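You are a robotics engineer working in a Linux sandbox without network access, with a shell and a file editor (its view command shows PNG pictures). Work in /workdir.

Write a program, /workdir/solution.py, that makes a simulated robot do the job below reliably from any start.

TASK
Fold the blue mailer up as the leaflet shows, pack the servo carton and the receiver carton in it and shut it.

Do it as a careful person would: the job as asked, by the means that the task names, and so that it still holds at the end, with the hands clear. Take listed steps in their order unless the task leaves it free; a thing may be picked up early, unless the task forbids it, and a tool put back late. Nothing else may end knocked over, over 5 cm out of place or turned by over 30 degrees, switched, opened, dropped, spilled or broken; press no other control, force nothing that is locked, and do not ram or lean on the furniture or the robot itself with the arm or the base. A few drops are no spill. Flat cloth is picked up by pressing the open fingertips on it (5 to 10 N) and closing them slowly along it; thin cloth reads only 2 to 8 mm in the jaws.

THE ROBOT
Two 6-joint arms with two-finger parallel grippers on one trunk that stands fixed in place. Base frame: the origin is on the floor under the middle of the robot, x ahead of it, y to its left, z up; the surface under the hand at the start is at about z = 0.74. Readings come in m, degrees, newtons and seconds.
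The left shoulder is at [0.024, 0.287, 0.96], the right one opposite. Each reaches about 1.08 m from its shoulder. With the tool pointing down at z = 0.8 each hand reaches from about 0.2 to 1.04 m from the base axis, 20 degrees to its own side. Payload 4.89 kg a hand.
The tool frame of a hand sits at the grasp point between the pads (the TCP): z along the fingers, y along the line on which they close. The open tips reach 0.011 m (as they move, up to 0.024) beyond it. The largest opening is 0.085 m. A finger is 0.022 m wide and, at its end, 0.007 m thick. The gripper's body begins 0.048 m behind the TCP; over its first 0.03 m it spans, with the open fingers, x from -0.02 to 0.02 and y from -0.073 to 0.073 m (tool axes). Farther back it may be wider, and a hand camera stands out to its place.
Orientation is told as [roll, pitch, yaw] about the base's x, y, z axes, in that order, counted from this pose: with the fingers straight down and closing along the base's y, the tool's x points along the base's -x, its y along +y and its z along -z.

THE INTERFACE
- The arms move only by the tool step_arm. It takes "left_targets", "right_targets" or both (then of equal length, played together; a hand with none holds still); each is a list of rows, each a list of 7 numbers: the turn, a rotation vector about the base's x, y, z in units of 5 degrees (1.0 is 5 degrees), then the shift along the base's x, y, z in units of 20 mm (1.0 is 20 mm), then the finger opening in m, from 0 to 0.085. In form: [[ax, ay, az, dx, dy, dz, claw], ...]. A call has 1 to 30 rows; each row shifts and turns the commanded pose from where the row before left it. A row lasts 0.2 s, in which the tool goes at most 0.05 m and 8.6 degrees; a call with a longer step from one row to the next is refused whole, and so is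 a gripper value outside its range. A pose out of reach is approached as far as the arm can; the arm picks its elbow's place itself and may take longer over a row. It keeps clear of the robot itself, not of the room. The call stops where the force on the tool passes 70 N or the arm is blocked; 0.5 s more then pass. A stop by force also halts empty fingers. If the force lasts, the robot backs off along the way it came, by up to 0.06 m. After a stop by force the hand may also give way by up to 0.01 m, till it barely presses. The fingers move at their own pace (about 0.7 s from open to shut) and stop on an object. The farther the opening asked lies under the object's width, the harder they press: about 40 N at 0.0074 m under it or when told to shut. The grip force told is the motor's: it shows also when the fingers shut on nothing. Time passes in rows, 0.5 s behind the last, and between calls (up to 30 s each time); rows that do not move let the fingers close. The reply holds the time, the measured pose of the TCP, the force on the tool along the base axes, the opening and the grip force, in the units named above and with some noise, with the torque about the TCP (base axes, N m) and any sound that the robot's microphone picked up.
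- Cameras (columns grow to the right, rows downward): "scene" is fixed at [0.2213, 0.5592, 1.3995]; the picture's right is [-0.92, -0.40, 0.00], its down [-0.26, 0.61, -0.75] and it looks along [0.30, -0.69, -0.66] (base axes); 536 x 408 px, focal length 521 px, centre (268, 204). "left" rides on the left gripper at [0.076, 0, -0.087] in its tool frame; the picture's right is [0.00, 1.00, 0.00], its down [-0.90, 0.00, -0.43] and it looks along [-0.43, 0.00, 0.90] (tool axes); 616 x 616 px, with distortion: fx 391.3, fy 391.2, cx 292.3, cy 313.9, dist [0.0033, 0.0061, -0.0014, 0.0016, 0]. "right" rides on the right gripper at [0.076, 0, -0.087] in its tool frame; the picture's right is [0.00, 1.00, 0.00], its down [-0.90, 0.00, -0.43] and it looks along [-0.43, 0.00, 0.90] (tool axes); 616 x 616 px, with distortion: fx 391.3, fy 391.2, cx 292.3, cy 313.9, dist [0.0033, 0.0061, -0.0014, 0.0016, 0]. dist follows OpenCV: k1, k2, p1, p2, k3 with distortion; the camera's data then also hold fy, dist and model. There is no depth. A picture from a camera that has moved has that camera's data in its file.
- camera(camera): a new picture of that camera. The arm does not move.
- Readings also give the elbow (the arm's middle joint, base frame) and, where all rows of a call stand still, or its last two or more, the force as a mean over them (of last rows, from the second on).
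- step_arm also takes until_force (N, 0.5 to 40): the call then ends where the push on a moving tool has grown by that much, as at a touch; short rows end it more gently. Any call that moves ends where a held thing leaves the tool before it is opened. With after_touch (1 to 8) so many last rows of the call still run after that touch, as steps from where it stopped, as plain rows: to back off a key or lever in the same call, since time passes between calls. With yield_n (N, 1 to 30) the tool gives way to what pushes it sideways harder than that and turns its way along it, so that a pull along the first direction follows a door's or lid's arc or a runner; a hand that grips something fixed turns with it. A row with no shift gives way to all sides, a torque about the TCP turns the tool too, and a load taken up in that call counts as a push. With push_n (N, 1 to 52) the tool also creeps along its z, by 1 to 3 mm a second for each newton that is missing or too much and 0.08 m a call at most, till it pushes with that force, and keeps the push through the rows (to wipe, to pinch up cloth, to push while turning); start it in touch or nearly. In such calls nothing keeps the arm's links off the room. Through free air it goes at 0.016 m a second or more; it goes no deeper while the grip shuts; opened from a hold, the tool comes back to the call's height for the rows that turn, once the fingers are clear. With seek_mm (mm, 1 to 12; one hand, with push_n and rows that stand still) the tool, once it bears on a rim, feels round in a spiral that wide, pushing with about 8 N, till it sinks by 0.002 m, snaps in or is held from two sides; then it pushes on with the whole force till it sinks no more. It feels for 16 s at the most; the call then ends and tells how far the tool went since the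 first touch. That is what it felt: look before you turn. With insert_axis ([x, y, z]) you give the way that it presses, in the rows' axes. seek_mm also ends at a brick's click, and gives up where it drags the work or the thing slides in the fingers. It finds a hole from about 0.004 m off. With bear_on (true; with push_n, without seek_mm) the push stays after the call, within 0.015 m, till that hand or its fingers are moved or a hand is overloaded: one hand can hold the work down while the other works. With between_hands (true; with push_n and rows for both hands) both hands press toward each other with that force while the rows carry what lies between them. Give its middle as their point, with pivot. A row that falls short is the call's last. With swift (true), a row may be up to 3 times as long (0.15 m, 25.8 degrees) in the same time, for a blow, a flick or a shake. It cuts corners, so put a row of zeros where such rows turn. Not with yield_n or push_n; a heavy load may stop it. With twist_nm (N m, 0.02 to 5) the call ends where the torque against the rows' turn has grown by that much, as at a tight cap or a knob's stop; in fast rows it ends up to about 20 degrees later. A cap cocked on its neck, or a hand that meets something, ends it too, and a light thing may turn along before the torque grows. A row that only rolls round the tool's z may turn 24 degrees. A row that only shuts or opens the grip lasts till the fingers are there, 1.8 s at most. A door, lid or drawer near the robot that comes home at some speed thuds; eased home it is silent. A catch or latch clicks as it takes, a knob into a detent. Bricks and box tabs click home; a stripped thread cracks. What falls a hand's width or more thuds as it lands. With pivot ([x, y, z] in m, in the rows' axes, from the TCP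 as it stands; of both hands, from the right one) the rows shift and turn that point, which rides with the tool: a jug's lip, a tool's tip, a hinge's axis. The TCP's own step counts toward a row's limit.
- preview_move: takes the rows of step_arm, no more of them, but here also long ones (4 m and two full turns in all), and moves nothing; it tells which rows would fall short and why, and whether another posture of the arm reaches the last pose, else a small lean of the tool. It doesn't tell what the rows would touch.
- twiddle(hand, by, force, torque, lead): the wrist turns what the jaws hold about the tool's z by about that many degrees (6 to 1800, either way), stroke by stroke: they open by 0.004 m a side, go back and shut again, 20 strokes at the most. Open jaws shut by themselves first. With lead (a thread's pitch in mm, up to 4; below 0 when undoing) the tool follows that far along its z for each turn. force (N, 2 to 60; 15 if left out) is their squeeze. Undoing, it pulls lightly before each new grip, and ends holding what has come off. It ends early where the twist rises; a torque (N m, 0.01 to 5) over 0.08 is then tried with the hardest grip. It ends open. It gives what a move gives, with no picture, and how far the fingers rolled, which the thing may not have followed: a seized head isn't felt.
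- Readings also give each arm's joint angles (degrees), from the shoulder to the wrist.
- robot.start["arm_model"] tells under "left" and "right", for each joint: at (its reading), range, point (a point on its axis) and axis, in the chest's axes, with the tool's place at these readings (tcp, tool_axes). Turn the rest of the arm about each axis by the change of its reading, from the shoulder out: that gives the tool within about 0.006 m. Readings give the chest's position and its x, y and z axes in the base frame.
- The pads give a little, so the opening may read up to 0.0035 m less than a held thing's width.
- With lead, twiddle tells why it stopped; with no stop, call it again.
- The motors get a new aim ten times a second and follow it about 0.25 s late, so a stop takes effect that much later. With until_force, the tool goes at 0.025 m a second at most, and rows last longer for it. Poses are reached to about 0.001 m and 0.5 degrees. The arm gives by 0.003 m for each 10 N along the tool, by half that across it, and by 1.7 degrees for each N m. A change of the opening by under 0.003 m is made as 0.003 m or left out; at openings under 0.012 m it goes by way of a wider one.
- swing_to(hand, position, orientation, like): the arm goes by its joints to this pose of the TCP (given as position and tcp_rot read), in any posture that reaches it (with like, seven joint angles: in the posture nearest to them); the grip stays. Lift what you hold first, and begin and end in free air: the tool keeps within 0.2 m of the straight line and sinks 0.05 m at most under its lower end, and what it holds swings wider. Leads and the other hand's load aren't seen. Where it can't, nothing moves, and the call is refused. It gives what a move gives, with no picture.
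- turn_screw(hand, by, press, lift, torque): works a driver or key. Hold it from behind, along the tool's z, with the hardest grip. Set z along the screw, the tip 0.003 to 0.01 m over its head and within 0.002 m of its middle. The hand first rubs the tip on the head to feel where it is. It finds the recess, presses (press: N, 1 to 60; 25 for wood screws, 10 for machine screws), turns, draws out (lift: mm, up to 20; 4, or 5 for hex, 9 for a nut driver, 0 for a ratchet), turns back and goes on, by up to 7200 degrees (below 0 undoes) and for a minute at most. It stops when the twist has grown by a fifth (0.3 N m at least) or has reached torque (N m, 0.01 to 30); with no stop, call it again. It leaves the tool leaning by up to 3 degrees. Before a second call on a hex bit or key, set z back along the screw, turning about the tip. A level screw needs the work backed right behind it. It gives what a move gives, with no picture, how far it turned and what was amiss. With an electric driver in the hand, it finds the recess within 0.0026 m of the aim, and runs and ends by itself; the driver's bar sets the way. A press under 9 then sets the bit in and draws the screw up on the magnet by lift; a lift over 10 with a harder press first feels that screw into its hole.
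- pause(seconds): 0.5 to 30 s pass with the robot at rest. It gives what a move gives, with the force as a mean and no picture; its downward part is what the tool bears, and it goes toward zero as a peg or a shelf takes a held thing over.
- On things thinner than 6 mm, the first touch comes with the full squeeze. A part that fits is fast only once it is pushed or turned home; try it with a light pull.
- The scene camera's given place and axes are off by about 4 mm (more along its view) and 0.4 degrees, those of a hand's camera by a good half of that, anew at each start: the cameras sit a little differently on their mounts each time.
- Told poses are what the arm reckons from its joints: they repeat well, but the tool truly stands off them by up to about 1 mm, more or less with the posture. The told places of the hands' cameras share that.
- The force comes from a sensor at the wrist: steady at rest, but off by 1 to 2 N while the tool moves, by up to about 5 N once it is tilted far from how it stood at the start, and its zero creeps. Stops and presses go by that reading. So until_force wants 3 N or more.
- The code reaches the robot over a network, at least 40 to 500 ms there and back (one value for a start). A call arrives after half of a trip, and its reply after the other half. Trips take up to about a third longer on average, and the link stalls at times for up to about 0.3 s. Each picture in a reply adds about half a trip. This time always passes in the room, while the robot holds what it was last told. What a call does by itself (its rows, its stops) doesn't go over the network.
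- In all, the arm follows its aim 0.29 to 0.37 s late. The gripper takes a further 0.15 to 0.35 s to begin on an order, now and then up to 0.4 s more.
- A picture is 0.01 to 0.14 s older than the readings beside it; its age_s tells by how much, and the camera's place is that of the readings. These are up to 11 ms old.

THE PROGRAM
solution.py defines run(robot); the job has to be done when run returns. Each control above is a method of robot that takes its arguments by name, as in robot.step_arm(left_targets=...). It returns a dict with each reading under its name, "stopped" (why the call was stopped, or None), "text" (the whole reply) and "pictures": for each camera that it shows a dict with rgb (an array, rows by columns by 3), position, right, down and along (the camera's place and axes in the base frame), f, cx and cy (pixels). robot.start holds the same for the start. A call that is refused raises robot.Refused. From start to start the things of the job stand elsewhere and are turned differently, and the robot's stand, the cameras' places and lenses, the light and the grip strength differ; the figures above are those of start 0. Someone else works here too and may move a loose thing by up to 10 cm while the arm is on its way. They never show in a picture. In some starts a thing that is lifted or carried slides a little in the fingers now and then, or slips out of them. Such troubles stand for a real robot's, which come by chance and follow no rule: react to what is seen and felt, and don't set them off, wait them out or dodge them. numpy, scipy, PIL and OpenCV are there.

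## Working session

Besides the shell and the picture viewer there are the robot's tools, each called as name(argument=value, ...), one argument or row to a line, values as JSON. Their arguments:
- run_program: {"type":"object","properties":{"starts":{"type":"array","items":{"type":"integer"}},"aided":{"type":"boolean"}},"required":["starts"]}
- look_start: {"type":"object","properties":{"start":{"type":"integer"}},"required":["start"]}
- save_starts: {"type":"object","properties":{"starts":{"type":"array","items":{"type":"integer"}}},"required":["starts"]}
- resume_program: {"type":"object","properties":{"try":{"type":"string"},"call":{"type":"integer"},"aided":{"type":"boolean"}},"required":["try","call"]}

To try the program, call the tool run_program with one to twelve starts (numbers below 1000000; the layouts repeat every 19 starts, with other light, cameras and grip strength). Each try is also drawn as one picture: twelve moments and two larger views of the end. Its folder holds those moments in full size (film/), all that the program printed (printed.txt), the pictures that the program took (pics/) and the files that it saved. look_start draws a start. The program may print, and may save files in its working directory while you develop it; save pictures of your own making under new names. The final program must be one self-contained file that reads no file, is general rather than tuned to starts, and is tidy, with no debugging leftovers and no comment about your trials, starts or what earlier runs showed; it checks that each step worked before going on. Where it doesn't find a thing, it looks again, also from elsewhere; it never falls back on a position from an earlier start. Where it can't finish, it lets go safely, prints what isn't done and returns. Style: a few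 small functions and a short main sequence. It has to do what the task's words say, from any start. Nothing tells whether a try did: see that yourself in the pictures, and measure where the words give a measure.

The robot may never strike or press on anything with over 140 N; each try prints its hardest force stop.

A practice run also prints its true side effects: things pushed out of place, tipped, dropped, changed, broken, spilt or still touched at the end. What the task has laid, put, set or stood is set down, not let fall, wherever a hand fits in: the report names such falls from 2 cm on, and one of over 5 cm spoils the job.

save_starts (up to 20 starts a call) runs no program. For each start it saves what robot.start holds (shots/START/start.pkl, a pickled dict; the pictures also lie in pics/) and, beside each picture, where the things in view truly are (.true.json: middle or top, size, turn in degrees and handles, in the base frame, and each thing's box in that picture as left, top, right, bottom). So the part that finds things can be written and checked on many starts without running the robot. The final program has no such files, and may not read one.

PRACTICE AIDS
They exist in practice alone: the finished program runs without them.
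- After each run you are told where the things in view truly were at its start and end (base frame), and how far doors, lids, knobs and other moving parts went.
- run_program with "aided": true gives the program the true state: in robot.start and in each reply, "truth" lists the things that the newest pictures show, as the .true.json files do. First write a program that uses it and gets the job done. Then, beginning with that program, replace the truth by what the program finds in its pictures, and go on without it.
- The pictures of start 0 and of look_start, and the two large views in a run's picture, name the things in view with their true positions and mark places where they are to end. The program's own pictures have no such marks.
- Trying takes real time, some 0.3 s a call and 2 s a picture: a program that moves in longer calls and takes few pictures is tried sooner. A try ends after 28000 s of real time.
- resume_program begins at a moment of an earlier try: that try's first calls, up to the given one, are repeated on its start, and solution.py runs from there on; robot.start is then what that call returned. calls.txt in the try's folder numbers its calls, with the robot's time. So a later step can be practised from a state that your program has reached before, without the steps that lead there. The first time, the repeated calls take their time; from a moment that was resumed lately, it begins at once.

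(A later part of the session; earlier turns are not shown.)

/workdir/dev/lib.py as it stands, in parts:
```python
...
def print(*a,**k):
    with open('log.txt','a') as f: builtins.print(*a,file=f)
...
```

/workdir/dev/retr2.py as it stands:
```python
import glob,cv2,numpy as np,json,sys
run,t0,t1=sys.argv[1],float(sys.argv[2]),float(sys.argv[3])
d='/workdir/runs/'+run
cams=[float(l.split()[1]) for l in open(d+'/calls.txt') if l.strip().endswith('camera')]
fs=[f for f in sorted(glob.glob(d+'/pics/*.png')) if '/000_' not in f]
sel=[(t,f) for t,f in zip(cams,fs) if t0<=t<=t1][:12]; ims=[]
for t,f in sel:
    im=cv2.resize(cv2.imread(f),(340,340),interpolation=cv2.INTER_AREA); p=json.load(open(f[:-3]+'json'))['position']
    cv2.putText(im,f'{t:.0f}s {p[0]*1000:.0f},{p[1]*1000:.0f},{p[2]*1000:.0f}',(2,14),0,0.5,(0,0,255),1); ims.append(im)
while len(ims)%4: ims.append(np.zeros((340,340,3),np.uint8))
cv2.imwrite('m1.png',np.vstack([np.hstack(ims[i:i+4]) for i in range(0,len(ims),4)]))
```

```bash
cd /workdir/runs; awk '$2>170 && $2<245' 079_start95001/calls.txt | tr '\n' ';'; echo; awk '$2>655 && $2<700' 079_start95007/calls.txt | tr '\n' ';'; ls /workdir/dev
```

```text
90 171.1 s step_arm;91 175.1 s step_arm;92 179.9 s step_arm;93 181.9 s step_arm;94 184.1 s step_arm;95 184.2 s camera;96 184.5 s camera;97 188.2 s step_arm;98 191.3 s step_arm;99 195.1 s step_arm;100 196.9 s step_arm;101 198.0 s step_arm;102 200.0 s step_arm;103 202.4 s step_arm;104 202.5 s camera;105 204.8 s step_arm;106 208.3 s step_arm;107 209.8 s step_arm;108 212.2 s step_arm;109 214.4 s step_arm;110 217.7 s step_arm;111 221.3 s step_arm;112 224.0 s step_arm;113 226.0 s step_arm;114 227.3 s step_arm;115 231.3 s step_arm;116 233.7 s step_arm;117 233.8 s camera;118 234.1 s camera;119 238.3 s step_arm;120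 241.2 s step_arm;
287 656.7 s step_arm;288 658.9 s step_arm;289 659.0 s camera;290 659.1 s camera;291 662.0 s step_arm;292 664.8 s step_arm;293 664.9 s camera;294 669.2 s step_arm;295 669.3 s camera;296 671.4 s step_arm;297 674.5 s step_arm;298 676.1 s step_arm;299 679.9 s step_arm;300 681.9 s step_arm;301 684.3 s step_arm;302 684.4 s camera;303 684.6 s camera;304 686.7 s step_arm;305 689.6 s step_arm;306 689.8 s camera;307 693.9 s step_arm;308 694.0 s camera;309 696.1 s step_arm;310 699.2 s step_arm;__pycache__
a.txt
b.txt
cal.py
col2.py
col3.py
colour.py
cols.py
droptest.py
dry.py
ear1.py
ear2.py
ed.py
edge.py
edge2.py
edge3.py
ends.py
ev.py
ev2.py
exp.py
grip.py
harness.py
last.sh
lib.py
m.png
m1.png
m2.png
main.py
main_c5.py
main_v065.py
mkstate.py
mont.py
off.py
ov.py
rect.py
rep.py
retr.py
retr2.py
rs.py
sliptest.py
state76008.pkl
steps.py
sum.sh
summ.py
surveys.json
t1.py
t2.py
t9.py
top.py
```

```bash
cd /workdir; sed -n 330,760p solution.py
```

```text
        place = 1000 * np.array(self.reading[hand + "_position"]) - TABLE_TOP
        return BENCH.T @ place, BENCH.T @ axes @ np.diag([-1, 1, -1]), opening

    def force(self, hand):
        return self.axes.T @ BENCH.T @ self.reading[hand + "_ft_force"]

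    def opening(self, hand):
        return 1000 * self.reading[hand + "_opening"]

    def pose(self, tip, axes, opening=0, tip_at=None):
        """The pose that puts the middle of the fingertips, as at opening `tip_at`, at `tip`."""
        axes = self.axes @ axes
        length = tip_length(opening if tip_at is None else tip_at)
        return self.origin + self.axes @ tip - axes[:, 2] * length, axes, opening

    def tip(self, hand):
        """The commanded place of the fingertips and the tool's axes, in the working frame."""
        place, axes, opening = self.aim[hand]
        return self.axes.T @ (place + axes[:, 2] * tip_length(opening) - self.origin), self.axes.T @ axes

    def view(self, hand):
        """A picture from a hand that rests in free air; its aim is taken afresh there."""
        self.aim[hand] = self.measured(hand, self.aim[hand][2])
        return View(self.robot.camera(camera=hand)["pictures"][hand], self.mount_error[hand])

    def take(self, reading):
        self.reading = reading
        self.clicks += "click" in reading["text"]

    def pause(self, seconds):
        self.take(self.robot.pause(seconds=seconds))

    def send(self, tracks, **options):
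        """Plays one call's worth of poses."""
        rows = {}
        for hand, track in tracks.items():
            rows[hand + "_targets"] = [
                [float(v) for v in (*BENCH @ turn_between(a[1], b[1]) / 5, *BENCH @ (b[0] - a[0]) / 20,
                                    b[2] / 1000)] for a, b in zip([self.aim[hand]] + track, track)]
        self.take(self.robot.step_arm(**rows, **options))
        self.aim.update({hand: track[-1] for hand, track in tracks.items()})

    def tracks(self, paths, speed):
        """Cuts lists of poses into rows of at most `speed` and 7 degrees, the hands in step."""
        tracks = {hand: [self.aim[hand]] for hand in paths}
        for i in range(max(map(len, paths.values()))):
            legs = {hand: (tracks[hand][-1], path[min(i, len(path) - 1)]) for hand, path in paths.items()}
            rows = max(1, *(int(np.ceil(max(np.linalg.norm(b[0] - a[0]) / speed,
                                            np.linalg.norm(turn_between(a[1], b[1])) / 7)))
                            for a, b in legs.values()))
            for hand, (a, b) in legs.items():
                tracks[hand] += [(a[0] + (b[0] - a[0]) * t, turn(turn_between(a[1], b[1]), t) @ a[1], b[2])
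                                 for t in np.arange(1, rows + 1) / rows]
        return {hand: track[1:] for hand, track in tracks.items()}

    def move(self, paths, speed=30, resumes=3, **options):
        """Takes hands through lists of poses; True if the touch asked for ended the move.

        Any stop relaxes both hands.  When it was only card sliding out of the fingers, or a
        jolt to the hand that holds still, both take up their aims again and the move goes on.
        """
        tracks = self.tracks(paths, speed)
        while any(tracks.values()):
            self.send({hand: track[:30] for hand, track in tracks.items()}, **options)
            text, played = self.reading["text"], 30
            if self.reading["stopped"] or "out of reach" in text:
                wanted = self.aim
                self.aim = {hand: self.measured(hand, wanted[hand][2]) for hand in SIDE}
                stop = re.search(r"stopped in row (\d+)(.*)", text)
                harmless = stop and ("left the tool" in stop[2]
                                     or any(f"({hand} hand)" in stop[2] for hand in SIDE if hand not in paths))
                if stop and not harmless and "until_force" in options:
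                    return True
                if not (harmless and resumes):
                    raise Trouble(self.reading["stopped"] or "a pose is out of reach")
                played, resumes = int(stop[1]), resumes - 1
                wanted.update({hand: track[:played][-1] for hand, track in tracks.items()})
                self.move({hand: [pose] for hand, pose in wanted.items()}, 5, resumes)
            tracks = {hand: track[played:] for hand, track in tracks.items()}
        return False

    def follow(self, hand, poses, speed=30, **options):
        return self.move({hand: poses}, speed, **options)

    def go(self, hand, tips, axes=None, opening=None, speed=30, **options):
        axes = self.tip(hand)[1] if axes is None else axes
        opening = self.aim[hand][2] if opening is None else opening
        return self.follow(hand, [self.pose(tip, axes, opening) for tip in tips], speed, **options)

    def shift(self, hand, by, speed=30, **options):
        return self.go(hand, [self.tip(hand)[0] + by] * 2, speed=speed, **options)

    def jaws(self, hand, opening):
        self.follow(hand, [(*self.aim[hand][:2], opening)] * 2)


def press(cell, hand, way, force, zero, stiffness, stride, steps):
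    """Steps along `way` until the hand pushes with `force`; True if it does."""
    while True:
        missing = force + (cell.force(hand) - zero) @ way
        if abs(missing) < max(1.3, 0.1 * force) or not steps:
            return missing < 0.25 * force
        cell.shift(hand, way * np.clip(missing / stiffness, -stride, stride))
        steps -= 1


def gripping(cell, hand):
    return cell.reading[hand + "_finger_force"] > 1.5 and cell.opening(hand) > 1.5


def try_grips(cell):
    """Notes how hard each hand can grip, by shutting it on nothing."""
    for hand in SIDE:
        cell.jaws(hand, 0)
        cell.full_grip[hand] = np.clip(cell.reading[hand + "_finger_force"], 12, 45)


def hold_down(cell, hand, x, y, axes, force=35):
    """Pins the card to the table with the shut fingertips."""
    cell.go(hand, [vec(x, y, 110), vec(x, y, 80), vec(x, y, 80)], axes, 0)
    if cell.go(hand, [vec(x, y, 14)] * 2, speed=5, until_force=10):
        raise Trouble("something is in the way of the holding hand")
    zero = cell.force(hand)
    cell.go(hand, [vec(x, y, -6)] * 2, speed=5)
    if not press(cell, hand, -Z, force, zero, 2.6, 10, steps=4):
        raise Trouble("no firm hold on the card")


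def beside(cell, hand, offset, axes, opening):
    """A pose on the hand's own side of the mailer, square to the bench."""
    tip = middle(cell.mailer) + offset * vec(SIDE[hand], 1, 1)
    return tip - axes[:, 2] * tip_length(opening), axes, opening


def stand_by(cell, hand):
    return beside(cell, hand, vec(280, -20, 220), upright(), cell.aim[hand][2])


def withdraw(cell, hands=SIDE):
    """Lifts the hands straight off the work and takes them to its sides."""
    paths = {}
    for hand in hands:
        place, axes, opening = cell.aim[hand]
        rise = max(0, 150 - cell.tip(hand)[0][2])
        paths[hand] = [(place + rise * Z, axes, opening), stand_by(cell, hand)]
    cell.move(paths, speed=40)


def let_go(cell):
    """Sets down what a hand carries, opens it and takes both hands away."""
    for hand in SIDE:
        if gripping(cell, hand):
            if cell.opening(hand) > 15:
                cell.shift(hand, -cell.tip(hand)[0][2] * Z, speed=4, until_force=4)
            cell.jaws(hand, min(OPEN, cell.opening(hand) + 15))
    withdraw(cell)


def attempt(cell, action, worked, tries=4, strict=False):
    """Repeats an action until the check `worked` passes and, if `strict`, it ran without trouble."""
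    for _ in range(tries):
        reason = None
        try:
            action()
        except Trouble as trouble:
            reason = trouble
            let_go(cell)
        if worked() and not (strict and reason):
            return
        reason = reason or "the result does not look as it should"
        print(f"A step failed at {cell.reading['time_s']:.0f} s: {reason}.")
    raise Trouble(reason)


def mailer_views(cell, hands, offset):
    cell.move({hand: [beside(cell, hand, offset, leaning(SIDE[hand] * X, 27), OPEN)] * 4 for hand in hands}, 40)
    views = [cell.view(hand) for hand in hands]
    for view in views:
        view.expect(view.colour["blue"])
    return views


def fit_mailer(views, guesses, folds):
    """The best fit from several guesses; the first one is kept unless another is clearly better."""
    guesses = guesses + [{**guess, "base": guess["back"]} for guess in guesses if 20 < guess.get("back", 0) < 60]
    fits = [fit(views, mailer_solids, guess, folds + ["base"] * ("base" in guess)) for guess in guesses]
    return min(fits, key=lambda f: f[0] * (1 if f is fits[0] else 1.15))[1]


def look(cell, hands=SIDE, expected=None):
    """Measures the mailer anew, trying it as expected, as it was and sprung half way back.

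    A panel that is past the upright hides within the silhouette, so angles are capped there.
    """
    expected = expected or {}
    hoped = {**cell.mailer, **expected}
    ears = [name for name in expected if name.endswith("ear")]
    folds = [name for name in PANELS if name in expected and name not in ears
             or 20 < hoped.get(name, 0) < {"front": 75, "back": 180}.get(name, 0)]
    sprung = {**hoped, **{name: 0.55 * hoped[name] for name in folds if name in expected}}
    guesses = [hoped, cell.mailer, sprung] if expected else [hoped]
    withdraw(cell, hands)
    for offset, enough in ((LOOKOUT, 0.92), (vec(230, -60, 420), 0.9), (vec(130, 0, 430), 0.86)):
        views = mailer_views(cell, hands, offset)
        places = [{}]
        if offset is not LOOKOUT:
            places += [{"x": hoped["x"] + x, "y": cell.mailer["y"] + y} for x in (-60, 60) for y in (-60, 60)]
            places += [find_blank(views) or {}]
        found = fit_mailer(views, [{**guess, **place} for place in places for guess in guesses], folds)
        if agreement(views, mailer_solids(found)) > enough:
            break
    else:
        raise Trouble("the mailer is not to be seen")
    cell.move({hand: [stand_by(cell, hand)] for hand in hands}, speed=40)
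    found.pop("base", None)
    found.update({name: min(found[name], 96) for name in folds})
    cell.mailer = {**found, "yaw": wrap(found["yaw"]), **{ear: ear_angle(views, found, ear) for ear in ears}}
    cell.work_on(found)
    return views


def look_while_held(cell, hand):
    """Makes sure with one camera that the mailer stayed in place under the other hand."""
    before = cell.mailer
    look(cell, [hand])
    moved = np.linalg.norm(middle(cell.mailer) - middle(before)) + 2 * abs(wrap(cell.mailer["yaw"] - before["yaw"]))
    if moved > 25:
        raise Trouble("the mailer has moved")
    if moved < 5:
        cell.mailer = before
        cell.work_on(before)


def looks_like(cell, goal, tolerance):
    look(cell, expected=goal)
    return all(abs(cell.mailer[name] - goal[name]) < tolerance for name in goal)


def fold(cell, action, goal, tolerance=12):
    """Does a folding action until a look shows the mailer at the angles of `goal`."""
    attempt(cell, action, lambda: looks_like(cell, goal, tolerance))


# ---------------------------------------------------------------- the bench

def survey(cell):
    """Finds the blank, the cartons and the free table from high above."""
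    views = []
    for x, y in ((250, 400), (250, 650), (120, 520), (400, 520)):
        cell.move({hand: [cell.pose(vec(s * x, y, 430), upright(), OPEN)] * 3 for hand, s in SIDE.items()}, 40)
        views += [cell.view(hand) for hand in SIDE]
        cell.mailer = find_blank(views)
        cell.cartons = {name: spot_carton(views, name) for name in CARTONS}
        if len(views) > 2 and cell.mailer and all(spot is not None for spot in cell.cartons.values()):
            break
    else:
        raise Trouble("the blank or a carton is not to be seen")
    covered = grown(biggest_patch(top_map(views, "blue")), 15)
    table = biggest_patch(cv2.morphologyEx(top_map(views, "table"), cv2.MORPH_OPEN, np.ones((3, 3), np.uint8)))
    for spot in cell.cartons.values():
        covered |= np.linalg.norm(GRID - spot, axis=2) < 60
    rows = (table | covered)[:, np.abs(GRID[0, :, 0]) < 400].mean(1) > 0.8
    if not rows.any():
        raise Trouble("the table's edge is not to be seen")
    cell.near_edge = GRID[rows.argmax(), 0, 1]
    cell.free_table = ~grown(~grown(table | covered, 10), 10) & (GRID[..., 1] >= cell.near_edge)
    ahead = (np.abs(GRID[..., 0]) < 200) & (GRID[..., 1] > max(cell.near_edge + 350, cell.mailer["y"]))
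    cell.far_edge = GRID[ahead & ~cell.free_table, 1].min(initial=1000)


def calibrate(cell):
    """Finds how each camera sits on its mount, from views of the flat blank; True if they agree."""
    views = []
    for hand, s in SIDE.items():
        cell.move({h: [beside(cell, h, vec(330, 0, 350), upright(), OPEN)] for h in SIDE}, speed=40)
        for offset, axes in ((LOOKOUT, leaning(s * X, 27)), (280 * Z, upright(s * X)), (280 * Z, upright(-s * X))):
            cell.follow(hand, [beside(cell, hand, offset, a, OPEN) for a in (upright(), axes, axes, axes)], 40)
            views.append(cell.view(hand))
            views[-1].expect(views[-1].colour["blue"])
    cell.move({h: [beside(cell, h, vec(330, 0, 350), upright(), OPEN)] for h in SIDE}, speed=40)
    _, blank = fit(views, mailer_solids, cell.mailer)
    values = np.r_[blank["x"], blank["y"], blank["yaw"], np.zeros(12)]
    for shrink in (7, 3):
        def residual(values):
            cell.mount_error["left"][:], cell.mount_error["right"][:] = values[3:9], values[9:]
            cell.mailer = dict(zip(("x", "y", "yaw"), values))
            solids = mailer_solids(cell.mailer)
            return np.concatenate([view.mismatch(solids, shrink) for view in views] + [0.6 * values[3:] / shrink])

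        values, _ = minimise(residual, values, 0.5)
        residual(values)
    return min(agreement([view], mailer_solids(cell.mailer)) for view in views) > 0.95


def take_stock(cell):
    for _ in range(3):
        survey(cell)
        if calibrate(cell):
            return
    raise Trouble("the views of the blank do not agree")


def work_place(cell, room):
    """Where the mailer's base is to lie, with `room` behind it."""
    return vec(0, max(cell.near_edge + 70, min(cell.far_edge - room, 560)), 0)


# ---------------------------------------------------------------- the cartons

def approach_carton(cell, name):
    """Brings the nearer hand over a carton, following it if it has moved; returns both."""
    spot = cell.cartons[name]
    hand = "right" if spot[0] > cell.mailer["x"] else "left"
    for offset in (vec(0, -20, 170), vec(0, -20, 330), vec(0, -120, 330), vec(0, 140, 330)):
        cell.work_on({"x": spot[0], "y": spot[1], "yaw": 0})
        cell.go(hand, [offset] * 3, upright(), OPEN)
        carton = measure_carton(cell.view(hand), name)
        for _ in range(4):
            if not carton:
                break
            cell.work_on(carton)
            cell.cartons[name] = middle(carton)
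            above, close = vec(0, -15, cell.tip(hand)[0][2]), (carton["size"][2] + 55) * Z
            cell.go(hand, [above, close, close, close], upright(), OPEN)
            before, carton = carton, measure_carton(cell.view(hand), name)
            if carton and np.linalg.norm(middle(carton) - middle(before)) < 10:
                carton["yaw"] = before["yaw"] + wrap(2 * (carton["yaw"] - before["yaw"])) / 2
                cell.work_on(carton)
                return hand, carton
    raise Trouble(f"the {name} is not to be seen")


def pick_carton(cell, name):
    """Takes a carton lightly by its long sides; returns the hand that has it."""
    hand, carton = approach_carton(cell, name)
    width, _, height = carton["size"]
    grip, low = width - FULL_SQUEEZE * CARTON_GRIP / cell.full_grip[hand], max(4, height - 16)
    cell.jaws(hand, width + 12)
    if cell.follow(hand, [cell.pose(low * Z, upright(), width + 12, grip)], speed=5, until_force=8):
        raise Trouble(f"a finger met something beside the {name}")
    cell.jaws(hand, grip)
    if not gripping(cell, hand) or cell.opening(hand) > width + 5:
        raise Trouble(f"the fingers have not closed on the {name}")
    return hand


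def carry_carton(cell, hand, name, route):
    """Lifts the held carton, carries it along `route` and sets it down at its end."""
    low = cell.tip(hand)[0][2]
    try:
        cell.shift(hand, 18 * Z, speed=9, resumes=0)
        cell.go(hand, [spot + low * Z for spot in route[:-1]] + [route[-1] + (low + 12) * Z], upright(),
                speed=18, resumes=0)
        if not gripping(cell, hand):
            raise Trouble(f"the {name} slipped out of the fingers")
        cell.go(hand, [route[-1] + (low - 2) * Z], speed=2, until_force=4)
    finally:
        cell.cartons[name] = cell.aim[hand][0] * vec(1, 1, 0)
    cell.jaws(hand, cell.opening(hand) + 7)
    cell.shift(hand, 90 * Z, speed=15)


def intrusion(cell, places):
    """How deep places lie in the room that the blank and the hands need."""
    zones = ((middle(cell.mailer), 380), (work_place(cell, 360), 440), (work_place(cell, 285), 440))
    return np.max([reach - np.linalg.norm(places - centre, axis=-1) for centre, reach in zones], 0).clip(0)


def set_aside(cell, name):
    """Takes a carton to the nearest free place that is out of the way."""
    cost = np.linalg.norm(GRID - cell.cartons[name], axis=2) + 10 * intrusion(cell, GRID)
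    cost[grown(~cell.free_table, 70) | (GRID[..., 1] > 720)] = np.inf
    for other in set(CARTONS) - {name}:
        cost[np.linalg.norm(GRID - cell.cartons[other], axis=2) < 150] = np.inf
    spot = GRID.reshape(-1, 3)[cost.argmin()]

    def carry():
        hand = pick_carton(cell, name)
        cell.work_on({"x": spot[0], "y": spot[1], "yaw": 0})
        carry_carton(cell, hand, name, [18 * Z, 0 * Z])

    def arrived():
        _, carton = approach_carton(cell, name)
        withdraw(cell)
        return intrusion(cell, middle(carton)) < intrusion(cell, spot) + 30

    if intrusion(cell, cell.cartons[name]) > 20:
        attempt(cell, carry, arrived, tries=8)


def clear_bench(cell):
    for name in CARTONS:
        set_aside(cell, name)


def in_mailer(cell, place):
    return turn(Z, -cell.mailer["yaw"]) @ (place - middle(cell.mailer))


def in_box(cell, name):
    return np.all(np.abs(in_mailer(cell, cell.cartons[name])) < (92, 55, 1))


def push_from_wall(cell, hand):
    """Reaches down a side wall's inside and pushes what lies there toward the middle."""
    cell.follow(hand, [astride(cell, hand, x, z) for x, z in ((82, 130), (82, 45), (90, 45), (90, 45))])
    cell.follow(hand, [astride(cell, hand, 90, 9)], speed=3, until_force=6)
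    cell.shift(hand, vec(-33 * SIDE[hand], 0, -2), speed=8)


def part_from_wall(cell, name):
    """Makes room for the fingers where a carton has fallen close to a side wall."""
    across, along, _ = in_mailer(cell, cell.cartons[name])
    near, far = ("right", "left") if across > 0 else ("left", "right")
    if SLOT + 3 < abs(across) < 180 and abs(along) < 135:
        inside = in_box(cell, name)
        hold_side_wall(cell, far)
        if inside:
            push_from_wall(cell, near)
        else:
            cell.shift(far, SIDE[far] * (200 - abs(across)) * X, speed=10)
        release_side_wall(cell, far)
        look(cell)


def pack(cell, name, x):
    """Lays a carton in the box at `x`; one that has slipped in is taken up and set down anew."""
    def carry():
        part_from_wall(cell, name)
        hand = pick_carton(cell, name)
        look_while_held(cell, OTHER[hand])
```

```bash
cd /workdir; sed -n 760,1216p solution.py
```

```text
        look_while_held(cell, OTHER[hand])
        s = SIDE[hand]
        over_wall = ((230 * s, 18), (170 * s, 18), (160 * s, 76), (x, 76), (x, 3))
        route = ((x, 18), (x, 0)) if in_box(cell, name) else over_wall
        carry_carton(cell, hand, name, [vec(across, -3, height) for across, height in route])

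    def packed():
        spot = spot_carton(look(cell), name)
        if spot is not None:
            cell.cartons[name] = spot
        return spot is not None and in_box(cell, name)

    try:
        attempt(cell, carry, packed, tries=8, strict=True)
    except Trouble:
        if not packed():
            raise


def pack_cartons(cell):
    """The second carton gets the place on its own side, so that it never passes over the first."""
    first, second = CARTONS
    x = np.copysign(SLOT, in_mailer(cell, cell.cartons[second])[0])
    pack(cell, first, -x)
    pack(cell, second, x)


# ---------------------------------------------------------------- front and back wall

def meet_edge(cell, hand, edge, out, axes, force):
    """Sets the open hand's outer finger on the table and draws it against a panel's edge."""
    start = edge + out * (5 - OPEN / 2)
    cell.go(hand, [start + 30 * Z, start + 8 * Z, start + 8 * Z], axes, OPEN)
    zero = cell.force(hand)
    cell.go(hand, [start + 1.6 * Z] * 2, speed=4)
    press(cell, hand, -Z, 2.5, zero, 3, 1, steps=3)
    cell.shift(hand, -5 * out, speed=3)
    press(cell, hand, -out, force, zero, 3, 3, steps=6)
    return cell.tip(hand)[0]


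def pry_path(start, out, length, angles, tighten=0):
    """The arc on which a fingertip lifts a panel by its edge."""
    radii = length - tighten * np.minimum(1, angles / 25) ** 2
    return [start + out * (r * cos(a) - length) + Z * r * sin(a) for r, a in zip(radii, angles)]


def grab_front_wall(cell):
    """Pries the front wall up and takes it between the pads; returns the hand that has it."""
    yaw = wrap(cell.mailer["yaw"])
    hand = "right" if yaw > -5 else "left"
    s = SIDE[hand] if abs(yaw) < 90 else -SIDE[hand]
    holder = OTHER[hand]
    hold_down(cell, holder, -15 * s, 5, leaning(cell.axes.T @ X * SIDE[holder], 45, cell.axes.T @ -Y), 48)
    look_while_held(cell, hand)
    axes, angle = leaning(-Y, 3, s * X), cell.mailer.get("front", 0)
    cell.go(hand, [vec(35 * s, -80, 120)], axes, OPEN)
    if angle < 20:
        for force, top in ((11, 25), (10, 60)):
            start = meet_edge(cell, hand, vec(35 * s, -119, 0), -Y, axes, force)
            cell.go(hand, pry_path(start, -Y, 62.5, span(0, top, 2)), speed=10)
            if top < 60:
                cell.shift(hand, -15 * Y, speed=5)
    else:
        cell.go(hand, [vec(35 * s, -22 - 62.5 * cos(angle), 62.5 * sin(angle) - 14)])
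    cell.go(hand, [vec(35 * s, -30, min(58, cell.tip(hand)[0][2] + 4)), vec(35 * s, -30, 32)],
            upright(s * X), speed=8)
    cell.follow(hand, [cell.pose(vec(35 * s, -56.5, 34.5), upright(s * X))] * 4, speed=8)
    withdraw(cell, [holder])
    cell.mailer["front"] = 90
    check_wall_held(cell, hand)
    return hand


def check_wall_held(cell, hand):
    if not 1.5 < cell.opening(hand) < 6:
        raise Trouble("the front wall is not in the fingers")


def drag(cell, hand, goal):
    """Slides the held mailer to `goal` and turns its lid away from the robot."""
    place, axes, _ = cell.aim[hand]
    start, yaw = middle(cell.mailer), wrap(cell.mailer["yaw"])
    path = []
    for t in span(0, 1, 0.1)[1:]:
        centre = start + (goal - start) * t
        cell.mailer.update(x=centre[0], y=centre[1], yaw=yaw * (1 - t))
        cell.mailer["y"] -= max(0, np.hstack(mailer_solids(cell.mailer))[..., 1].max() + 25 - cell.far_edge)
        swing = turn(Z, -yaw * t)
        path.append((middle(cell.mailer) + swing @ (place - start), swing @ axes, 0))
    cell.follow(hand, path, speed=15)
    cell.work_on(cell.mailer)
    check_wall_held(cell, hand)


def tip_base(cell, hand):
    """Starts the back crease by tipping the base up while the back wall is held down."""
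    holder = OTHER[hand]
    s = SIDE[holder]
    look(cell, [holder])
    hold_down(cell, holder, 55 * s, 95, leaning(vec(0.8 * s, 0.6, 0), 45, vec(-0.8 * s, -0.6, 0)))
    tip, axes = cell.tip(hand)

    def tipped(angle):
        lean = turn(-X, max(0, angle - 60))
        crease = vec(0, 56.5 - 113 * cos(angle), 1.5 + 113 * sin(angle))
        return cell.pose(crease + lean @ (tip - vec(0, -56.5, 1.5)), lean @ axes)

    cell.follow(hand, [tipped(a) for a in span(0, 88)], speed=12)
    cell.pause(5)
    cell.follow(hand, [tipped(a) for a in span(88, 50)], speed=12)
    cell.go(holder, [cell.tip(holder)[0] + vec(20 * s, 15, 25), vec(300 * s, 120, 150)])
    withdraw(cell, [holder])
    cell.follow(hand, [tipped(a) for a in span(50, 0)], speed=12)
    cell.mailer["back"] = 42


def release_front_wall(cell, hand):
    tip, axes = cell.tip(hand)
    crease = vec(0, -56.5, 1.5)
    cell.follow(hand, [cell.pose(crease + turn(X, a) @ (tip - crease), turn(X, a) @ axes) for a in span(0, 30)])
    cell.jaws(hand, OPEN)
    cell.shift(hand, 60 * Z)


def start_creases(cell):
    """Brings the blank square before the robot, with both long walls half way up."""
    hand = grab_front_wall(cell)
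    if cell.mailer.get("back", 0) < 25:
        drag(cell, hand, work_place(cell, 360))
        tip_base(cell, hand)
    drag(cell, hand, work_place(cell, 285))
    release_front_wall(cell, hand)


def hold_side_flap(cell):
    hold_down(cell, "left", -140, -20, leaning(-X, 45))
    look_while_held(cell, "right")


def crease_back_wall(cell, over=163):
    """Swings the back wall over by the lid's end, then bends it on close to its crease."""
    def at(angle, radius, drop=0):
        return vec(-15, 67.5, 1.5 - drop) + turn(X, angle) @ vec(0, radius, -1.5)

    def by_end(angle):
        inset = np.interp(angle, (40, 90, 165), (32, 23, 18))
        return at(angle, 228, inset) if angle < 90 else at(angle, 228 - inset)

    hold_side_flap(cell)
    first = cell.mailer["back"] - 12
    hand = "right"
    cell.go(hand, [vec(150, -50, 300), vec(150, 260, 260), by_end(first) + vec(0, 15, 50), by_end(first)],
            upright(), 0)
    cell.go(hand, [by_end(a) for a in span(first, 135, 2.5)], speed=12)
    cell.go(hand, [at(135, 50)] + [at(a, 50) for a in span(135, over, 2.5)], speed=15)
    cell.pause(6)
    cell.go(hand, [at(a, 50) for a in span(over, 135)] + [by_end(a) for a in span(135, 78)], speed=15)
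    cell.shift(hand, 70 * Z)
    cell.mailer.update({side + " back ear": -28 for side in SIDE})


def crease_front_wall(cell, over=161):
    def at(angle):
        along = turn(-X, angle) @ vec(0, -(62.5 if angle < 90 else 50), -1.5)
        return vec(-25, -67.5, 1.5) + along - 14 * Z * (angle < 90)

    hold_side_flap(cell)
    first = cell.mailer["front"] - 13
    hand = "right"
    cell.go(hand, [vec(150, -100, 250), vec(-25, -130, 130), at(first)], upright(), 0)
    cell.go(hand, [at(a) for a in span(first, over, 2.5)], speed=12)
    cell.pause(6)
    cell.go(hand, [at(a) for a in span(over, 75)], speed=12)
    cell.shift(hand, 80 * Z)
    cell.mailer.update({side + " front ear": -24 for side in SIDE})


def raise_walls(cell):
    look(cell)
    fold(cell, lambda: start_creases(cell), {"front": 50, "back": 42, "yaw": 0, "y": work_place(cell, 285)[1]}, 20)
    fold(cell, lambda: crease_back_wall(cell), {"back": 91})
    fold(cell, lambda: crease_front_wall(cell), {"front": 90})
    cell.mailer["front"] = 87


# ---------------------------------------------------------------- ears and side walls

def hold_base(cell, hand):
    s = SIDE[hand]
    hold_down(cell, hand, 30 * s, -7, leaning(s * X, 20, s * X))
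    look_while_held(cell, OTHER[hand])


def fold_ear(cell, hand, end, over=155):
    """Sweeps an ear in over the base; `end` is 1 for the back wall's and -1 for the front wall's."""
    s = SIDE[hand]

    def at(angle, height):
        along, face = vec(s * cos(angle), -end * sin(angle), 0), vec(-s * sin(angle), -end * cos(angle), 0)
        skew = end * np.interp(angle, (0, 155), (10, -20) if end > 0 else (-9, 0))
        axes = pointing(-vec(s * sin(50), np.tan(np.radians(skew)), cos(50)), -Y)
        return cell.pose(vec(95 * s, 56.5 * end, height) + 34 * along - face * (1.5 + tip_bulge(axes, face)), axes)

    inward = [at(a, np.interp(a, (70, 155), (26, 18))) for a in span(-55, over, 8)]
    place, axes, _ = inward[0]
    cell.follow(hand, [(place + cell.axes @ d, axes, 0)
                       for d in (vec(90 * s, 10 + 20 * end, 100), vec(15 * s, 10 + 20 * end, 0), 0 * Z)])
    cell.follow(hand, inward, speed=12)
    cell.pause(5)
    cell.follow(hand, [at(a, np.interp(a, (100, 155), (14, 18))) for a in span(over, 65, 8)], speed=12)
    cell.shift(hand, vec(50 * s, 0, 60))


def fold_ears(cell):
    def both_ears(hand):
        hold_base(cell, OTHER[hand])
        fold_ear(cell, hand, 1)
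        fold_ear(cell, hand, -1)

    for hand in SIDE:
        fold(cell, lambda: both_ears(hand), {hand + " front ear": 88, hand + " back ear": 88}, 20)


def pry_side(cell, hand):
    """Lifts the side flap off the table, far enough for a finger to get under it."""
    out = SIDE[hand] * X
    axes = leaning(out, 3)
    cell.go(hand, [190 * out + 120 * Z], axes, OPEN)
    for force, tighten, top in ((7, 8, 25), (5, 12, 36)):
        start = meet_edge(cell, hand, 228 * out, out, axes, force)
        cell.go(hand, pry_path(start, out, 129.8, span(0, top, 2.5), tighten), speed=12)
        cell.pause(2)
        down = span(top, 12, 6)
        cell.go(hand, [tip + out * 0.6 * (top - a)
                       for tip, a in zip(pry_path(start, out, 129.8, down, tighten), down)], speed=12)


def astride(cell, hand, x, z, opening=60, lean=0):
    """A pose across a side wall that leans out by `lean`: the inner pad at x, the tips at z."""
    s = SIDE[hand]
    hinge, swing = vec(98.2 * s, 0, 1.5), turn(s * Y, lean)
    return cell.pose(hinge + swing @ (vec(s * (x + opening / 2), -3, z) - hinge), swing @ upright(), opening)


def raise_side(cell, hand):
    """Swings the side flap up with the back of the inner finger and bends it over the ears."""
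    def raised(angle):
        radius, drop = np.interp(angle, (7, 30), (129, 121)), np.interp(angle, (7, 30, 60), (14, 15, 20))
        return 110.7 + radius * cos(angle) + 1.5 * sin(angle), max(3, 1.5 + radius * sin(angle) - drop)

    under = [(257, 30), (252, 3), (244.5, 3)]
    over = [raised(a) for a in span(7, 90)] + [(97.5, 100), (82.5, 96), (70, 87), (60, 76), (56, 66)]
    for path, speed in ((under, 30), (over, 12)):
        cell.follow(hand, [astride(cell, hand, x, z) for x, z in path], speed)


def catch_side(cell, hand):
    """Takes a side flap that has sprung half way back between the fingers and rights it."""
    lean = max(0, 90 - cell.mailer[hand + " side"])
    cell.follow(hand, [astride(cell, hand, 56, 130, lean=lean)] * 2)
    cell.follow(hand, [astride(cell, hand, 56, 50, lean=a) for a in span(lean, 0)], speed=10)


def roll_side(cell, hand):
    """Pinches the inner wall down against the ears and sets its tabs in their slots."""
    def pinch(*steps):
        for step in steps:
            cell.follow(hand, [astride(cell, hand, *step)] * 2, speed=8)

    clicks = cell.clicks
    pinch((56, 50, 54), (62, 34, 44), (70, 20, 32))
    for squeeze in (6, 0, 0):
        pinch((75, 13, 26), (83, 14, 18), *[(95 - squeeze / 2, 18, squeeze)] * 2)
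        if cell.opening(hand) < 10.5:
            break
    if not 7.5 < cell.opening(hand) < 12:
        raise Trouble("the side flap has not gone down inside")
    for _ in range(4):
        if cell.clicks == clicks and cell.force(hand)[2] < 25:
            cell.shift(hand, -4 * Z, speed=4)
    cell.jaws(hand, 30)


def press_side_home(cell, hand):
    """Presses on a side wall's top, so that its tabs go right through their slots."""
    top = vec(93.5 * SIDE[hand], 0, 67)
    cell.go(hand, [top + 22 * Z] * 2, upright(), speed=20)
    cell.go(hand, [top + 8 * Z] * 5, opening=0)
    zero = cell.force(hand)
    cell.go(hand, [top - 5 * Z] * 2, speed=4)
    if not press(cell, hand, -Z, 52, zero, 3.3, 6, steps=5):
        raise Trouble("the side wall does not bear the press")
    cell.pause(1)
    cell.shift(hand, 40 * Z, speed=10)


def lock_side(cell, hand):
    hold_base(cell, OTHER[hand])
    if cell.mailer.get(hand + " side", 0) < 28:
        pry_side(cell, hand)
        raise_side(cell, hand)
    else:
        catch_side(cell, hand)
    roll_side(cell, hand)
    press_side_home(cell, hand)


def lock_sides(cell):
    """A side wall is locked when it stands by itself and its tabs were heard to click."""
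    for hand in SIDE:
        clicks = cell.clicks
        attempt(cell, lambda: lock_side(cell, hand),
                lambda: looks_like(cell, {hand + " side": 90}, 12) and cell.clicks > clicks)
        cell.mailer[hand + " side"] = 90


# ---------------------------------------------------------------- the lid

def hold_side_wall(cell, hand):
    axes = leaning(-Y, 30)
    spot = vec(95 * SIDE[hand], -15, 42)
    cell.follow(hand, [cell.pose(spot - axes[:, 2] * back, axes, 40, 0) for back in (110, 0, 0)])
    cell.jaws(hand, 0)
    cell.shift(hand, -3 * Z)
    look_while_held(cell, OTHER[hand])


def release_side_wall(cell, hand):
    cell.jaws(hand, 40)
    cell.shift(hand, -100 * cell.tip(hand)[1][:, 2])


def fold_tuck(cell, hand, over=82):
    """Takes the tuck flap by a corner and bends it forward."""
    s, first = SIDE[hand], cell.mailer.get("tuck", 0)

    def at(angle, opening=0, back=0):
        sway, bend = np.interp(angle - first, (0, 60), (0, 10)), turn(X, angle)
        crease = vec(0, 56.5 + 109.8 * sin(sway), 64.3 + 109.8 * cos(sway))
        axes = leaning(s * X, 45, s * X)
        return cell.pose(crease + bend @ (vec(50 * s, 0, 22) - axes[:, 2] * back), bend @ axes, opening, 0)

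    cell.follow(hand, [at(first, 60, 90), at(first, 60), at(first, 60)])
    cell.jaws(hand, 0)
    cell.follow(hand, [at(a) for a in span(first, over, 6)])
    cell.pause(6)
    cell.follow(hand, [at(a) for a in span(over, 52, 6)])
    cell.jaws(hand, 40)
    cell.follow(hand, [at(52, 40, 90)])


def fold_wing(cell, hand, over=170):
    s = SIDE[hand]

    def at(angle):
        along, face = vec(s * cos(angle), -sin(angle), 0), vec(-s * sin(angle), -cos(angle), 0)
        skew = np.interp(angle, (0, 170), (10, -25))
        axes = pointing(-vec(s * sin(65), np.tan(np.radians(skew)), cos(65)), -Y)
        return cell.pose(vec(87 * s, 56.5, 120) + 42 * along - face * (1.5 + tip_bulge(axes, face)), axes)

    place, axes, _ = at(-25)
    cell.follow(hand, [(place + cell.axes @ d, axes, 0) for d in (vec(100 * s, -40, 80), vec(50 * s, 0, 0), 0 * Z)])
    cell.follow(hand, [at(a) for a in span(-25, over, 8)], speed=12)
    cell.pause(5)
    cell.follow(hand, [at(a) for a in span(over, 70, 8)], speed=12)
    cell.shift(hand, 70 * s * X)


def fold_lid_flaps(cell):
    def with_box_held(action, hand):
        hold_side_wall(cell, OTHER[hand])
        action(cell, hand)
        release_side_wall(cell, OTHER[hand])

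    fold(cell, lambda: with_box_held(fold_tuck, "right"), {"tuck": 52}, 20)
    for hand in SIDE:
        fold(cell, lambda: with_box_held(fold_wing, hand), {hand + " wing": 93})


def back_up(cell, hand):
    """Stands the fingertips behind the back wall, so that the box cannot slide away."""
    s = SIDE[hand]
    axes = leaning(vec(s, 1, 0), 55, vec(-s, -1, 0))
    spot = vec(0, 54.5 + tip_bulge(axes, -Y), 30)
    cell.go(hand, [vec(200 * s, 0, 230), vec(160 * s, 130, 130), spot + vec(20 * s, 30, 10)], axes, 0)
    cell.go(hand, [spot] * 2, speed=8)


def close_lid(cell, hand):
    """Steers the tuck flap in behind the front wall with one finger while the other lowers the lid."""
    hinge = vec(0, 56.5, 64.3)

    def rear_finger(tip, tilt, opening=60):
        return cell.pose(tip - turn(X, tilt) @ Y * opening / 2, leaning(-Y, tilt, SIDE[hand] * X), opening)

    def on_tuck(lid, tuck, radius):
        depth = radius * sin(tuck) + 2.5
        tilt = max(0, lid - np.degrees(np.arccos(depth / 60)))
        clear = 1.5 + 7 * max(0, sin(90 + tilt - lid - tuck))
        front = hinge + turn(X, lid) @ (109.8 * Z + turn(X, tuck) @ vec(0, clear, radius))
        return front + 60 * turn(X, tilt) @ Y, tilt

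    keys = np.array([(0, 38, 36), (0, 55, 36), (5, 75, 38), (10, 92, 41), (25, 100, 42),
                     (40, 108, 41), (52, 115, 39), (60, 117, 37), (68, 113, 33), (74, 108, 24)], float)
    keys[:, 0] = np.maximum(keys[:, 0], min(cell.mailer.get("lid", 0), 48))
    place, axes, opening = rear_finger(*on_tuck(*keys[0]))
    cell.follow(hand, [(place + cell.axes @ d, axes, opening) for d in (vec(0, -50, 80), 30 * Z, 0 * Z)])
    zero = cell.force(hand)
    cell.follow(hand, [rear_finger(*on_tuck(*(a + (b - a) * t))) for a, b in zip(keys, keys[1:])
                       for t in span(0, 1, 0.25)[1:]], speed=12)
    tip, tilt = on_tuck(*keys[-1])
    cell.follow(hand, [rear_finger(hinge + turn(X, np.interp(t, (0, 1, 2), (0, 6, 20.5))) @ (tip - hinge),
                                   tilt * max(0, 1 - t), min(OPEN, 60 + 25 * t))
                       for t in span(0, 2, 0.2) for _ in range(2)])
    press(cell, hand, -Z, 14, zero, 3.3, 2.5, steps=5)
    cell.pause(5)
    height = cell.measured(hand, OPEN)[0][2] - tip_length(OPEN)
    cell.shift(hand, 40 * Z, speed=5)
    if height > 65:
        raise Trouble("the lid does not go right down")


def shut(cell):
    def close():
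        back_up(cell, "left")
        close_lid(cell, "right")
        cell.shift("left", vec(-30, 30, 20))

    attempt(cell, close, lambda: looks_like(cell, {"lid": 90, "tuck": 90}, 7), strict=True)


# ---------------------------------------------------------------- the job

STEPS = {"trying the grippers": try_grips,
         "finding the blank and the cartons": take_stock,
         "making room": clear_bench,
         "raising the front and back wall": raise_walls,
         "folding the ears in": fold_ears,
         "locking the side walls": lock_sides,
         "packing the cartons": pack_cartons,
         "folding the lid's flaps": fold_lid_flaps,
         "shutting the lid": shut}


def run(robot):
    cell, to_do = Cell(robot), list(STEPS)
    try:
        for name, step in STEPS.items():
            step(cell)
            to_do.remove(name)
        print("The mailer is folded, packed and shut.")
    except (Trouble, robot.Refused) as trouble:
        print(f"Stopped: {trouble}. Not done: {'; '.join(to_do)}.")
        with suppress(Trouble, robot.Refused):
            if cell.mailer:
                let_go(cell)
```

```bash
cd /workdir/dev; python retr2.py 079_start95001 120 300; cp m1.png m2.png; python retr2.py 079_start95007 658 712; awk '$2>100 && $2<190' ../runs/079_start95001/calls.txt | tr '\n' ';' | sed 's/step_arm/S/g'; echo; awk '$2>60 && $2<200' ../runs/079_start95007/calls.txt | tr '\n' ';' | sed 's/step_arm/S/g'
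```

```text
50 100.9 s S;51 102.4 s S;52 104.6 s S;53 106.3 s S;54 106.5 s camera;55 109.0 s S;56 109.2 s camera;57 111.8 s S;58 113.0 s S;59 115.3 s S;60 115.5 s camera;61 115.7 s camera;62 117.7 s S;63 120.9 s S;64 124.7 s S;65 126.4 s S;66 127.6 s S;67 129.6 s S;68 131.9 s S;69 132.1 s camera;70 134.0 s S;71 137.4 s S;72 139.3 s S;73 140.7 s S;74 142.1 s S;75 143.2 s S;76 144.4 s S;77 145.7 s S;78 147.3 s S;79 150.0 s S;80 151.8 s S;81 153.1 s S;82 154.4 s S;83 155.8 s S;84 157.0 s S;85 158.1 s S;86 159.3 s S;87 166.0 s S;88 167.0 s S;89 168.9 s S;90 171.1 s S;91 175.1 s S;92 179.9 s S;93 181.9 s S;94 184.1 s S;95 184.2 s camera;96 184.5 s camera;97 188.2 s S;
28 60.7 s S;29 63.9 s S;30 66.1 s S;31 67.5 s S;32 70.4 s S;33 72.8 s S;34 74.3 s S;35 76.5 s S;36 78.2 s S;37 78.3 s camera;38 81.0 s S;39 81.1 s camera;40 84.0 s S;41 85.1 s S;42 87.5 s S;43 87.6 s camera;44 87.7 s camera;45 89.8 s S;46 92.7 s S;47 96.5 s S;48 98.2 s S;49 99.4 s S;50 101.4 s S;51 103.8 s S;52 103.9 s camera;53 105.9 s S;54 109.5 s S;55 111.4 s S;56 112.8 s S;57 113.9 s S;58 115.1 s S;59 116.4 s S;60 117.6 s S;61 118.8 s S;62 122.3 s S;63 123.9 s S;64 125.2 s S;65 126.6 s S;66 127.9 s S;67 129.1 s S;68 130.2 s S;69 131.4 s S;70 138.1 s S;71 139.1 s S;72 141.0 s S;73 143.2 s S;74 146.6 s S;75 150.5 s S;76 151.8 s S;77 154.0 s S;78 154.1 s camera;79 156.2 s S;80 159.4 s S;81 163.1 s S;82 164.9 s S;83 166.0 s S;84 171.4 s S;85 177.0 s pause;86 179.9 s S;87 182.9 s S;88 185.8 s S;89 189.4 s S;90 192.2 s S;91 194.7 s S;92 196.9 s S;93 198.2 s S;
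```

View /workdir/dev/m2.png

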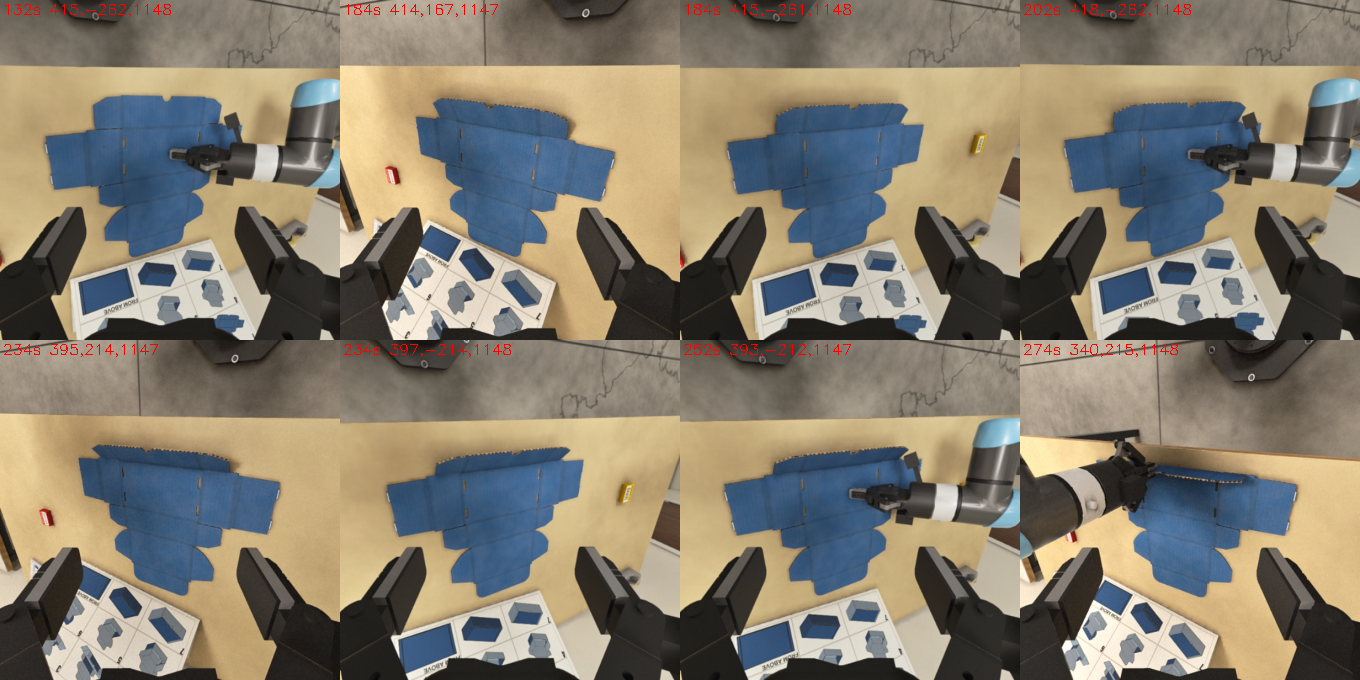

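View /workdir/dev/m1.png

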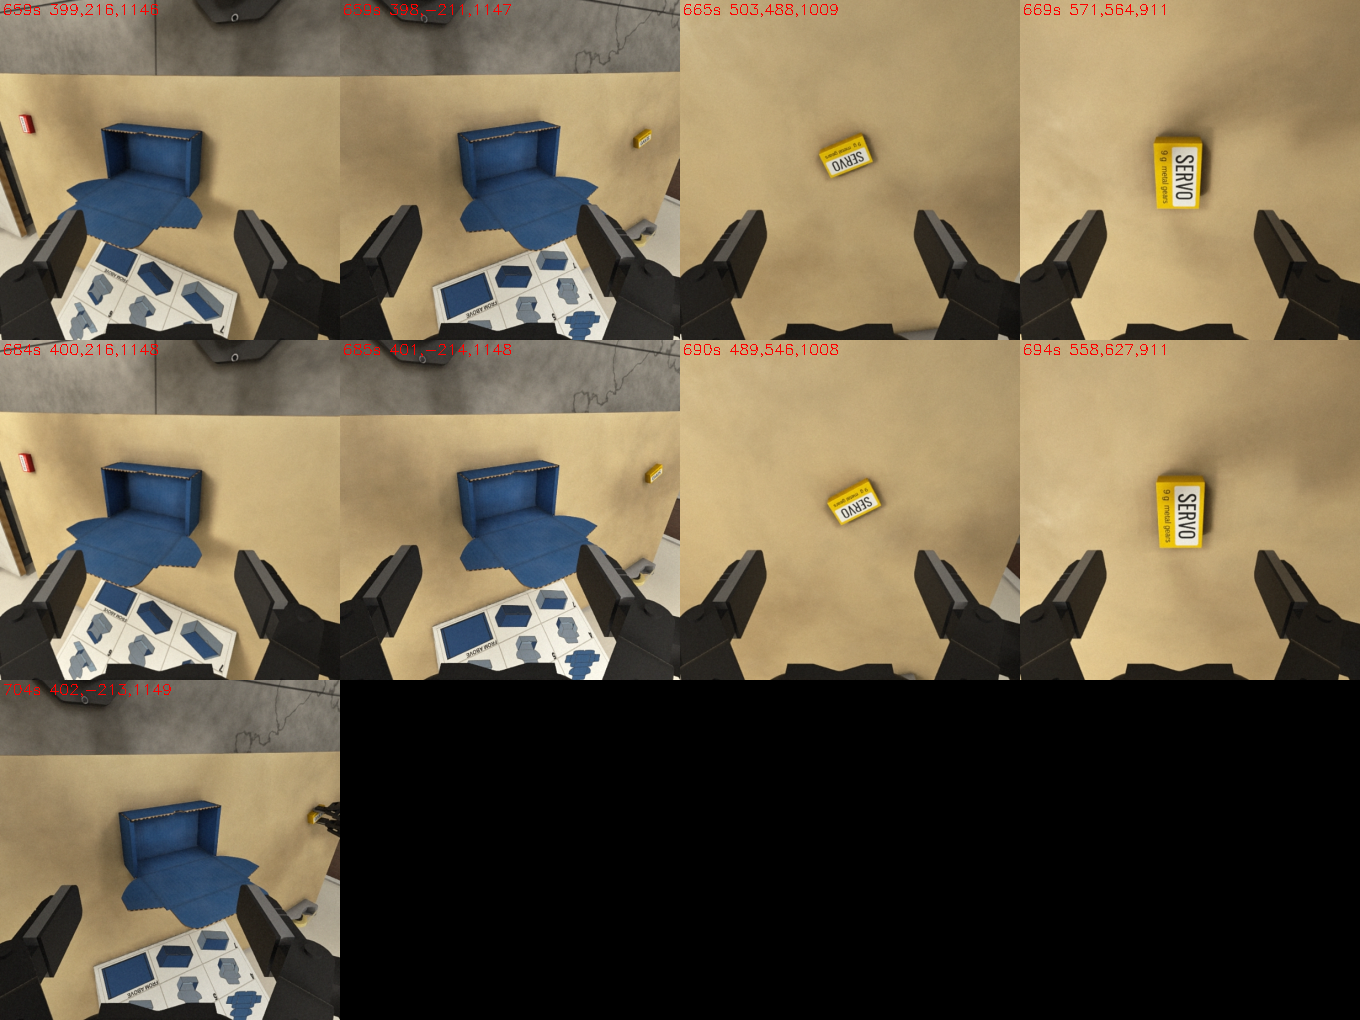

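```bash
cd /workdir; cp solution.py dev/main_v079.py; python - <<'E'
s=open('dev/main_v079.py').read()
s=s.replace('''        self.reading = reading
        self.clicks''','''        self.reading = reading
        if reading["stopped"]:
            import traceback
            print(f"{reading['time_s']:.0f}s", [f.name for f in traceback.extract_stack()][-8:-2], reading["stopped"][:150],
                  np.round(reading["left_ft_force"]), np.round(reading["right_ft_force"]))
        self.clicks''')
open('solution.py','w').write(s)
E
diff solution.py dev/main_v079.py
```

```text
357,360d356
<         if reading["stopped"]:
<             import traceback
<             print(f"{reading['time_s']:.0f}s", [f.name for f in traceback.extract_stack()][-8:-2], reading["stopped"][:150],
<                   np.round(reading["left_ft_force"]), np.round(reading["right_ft_force"]))
```

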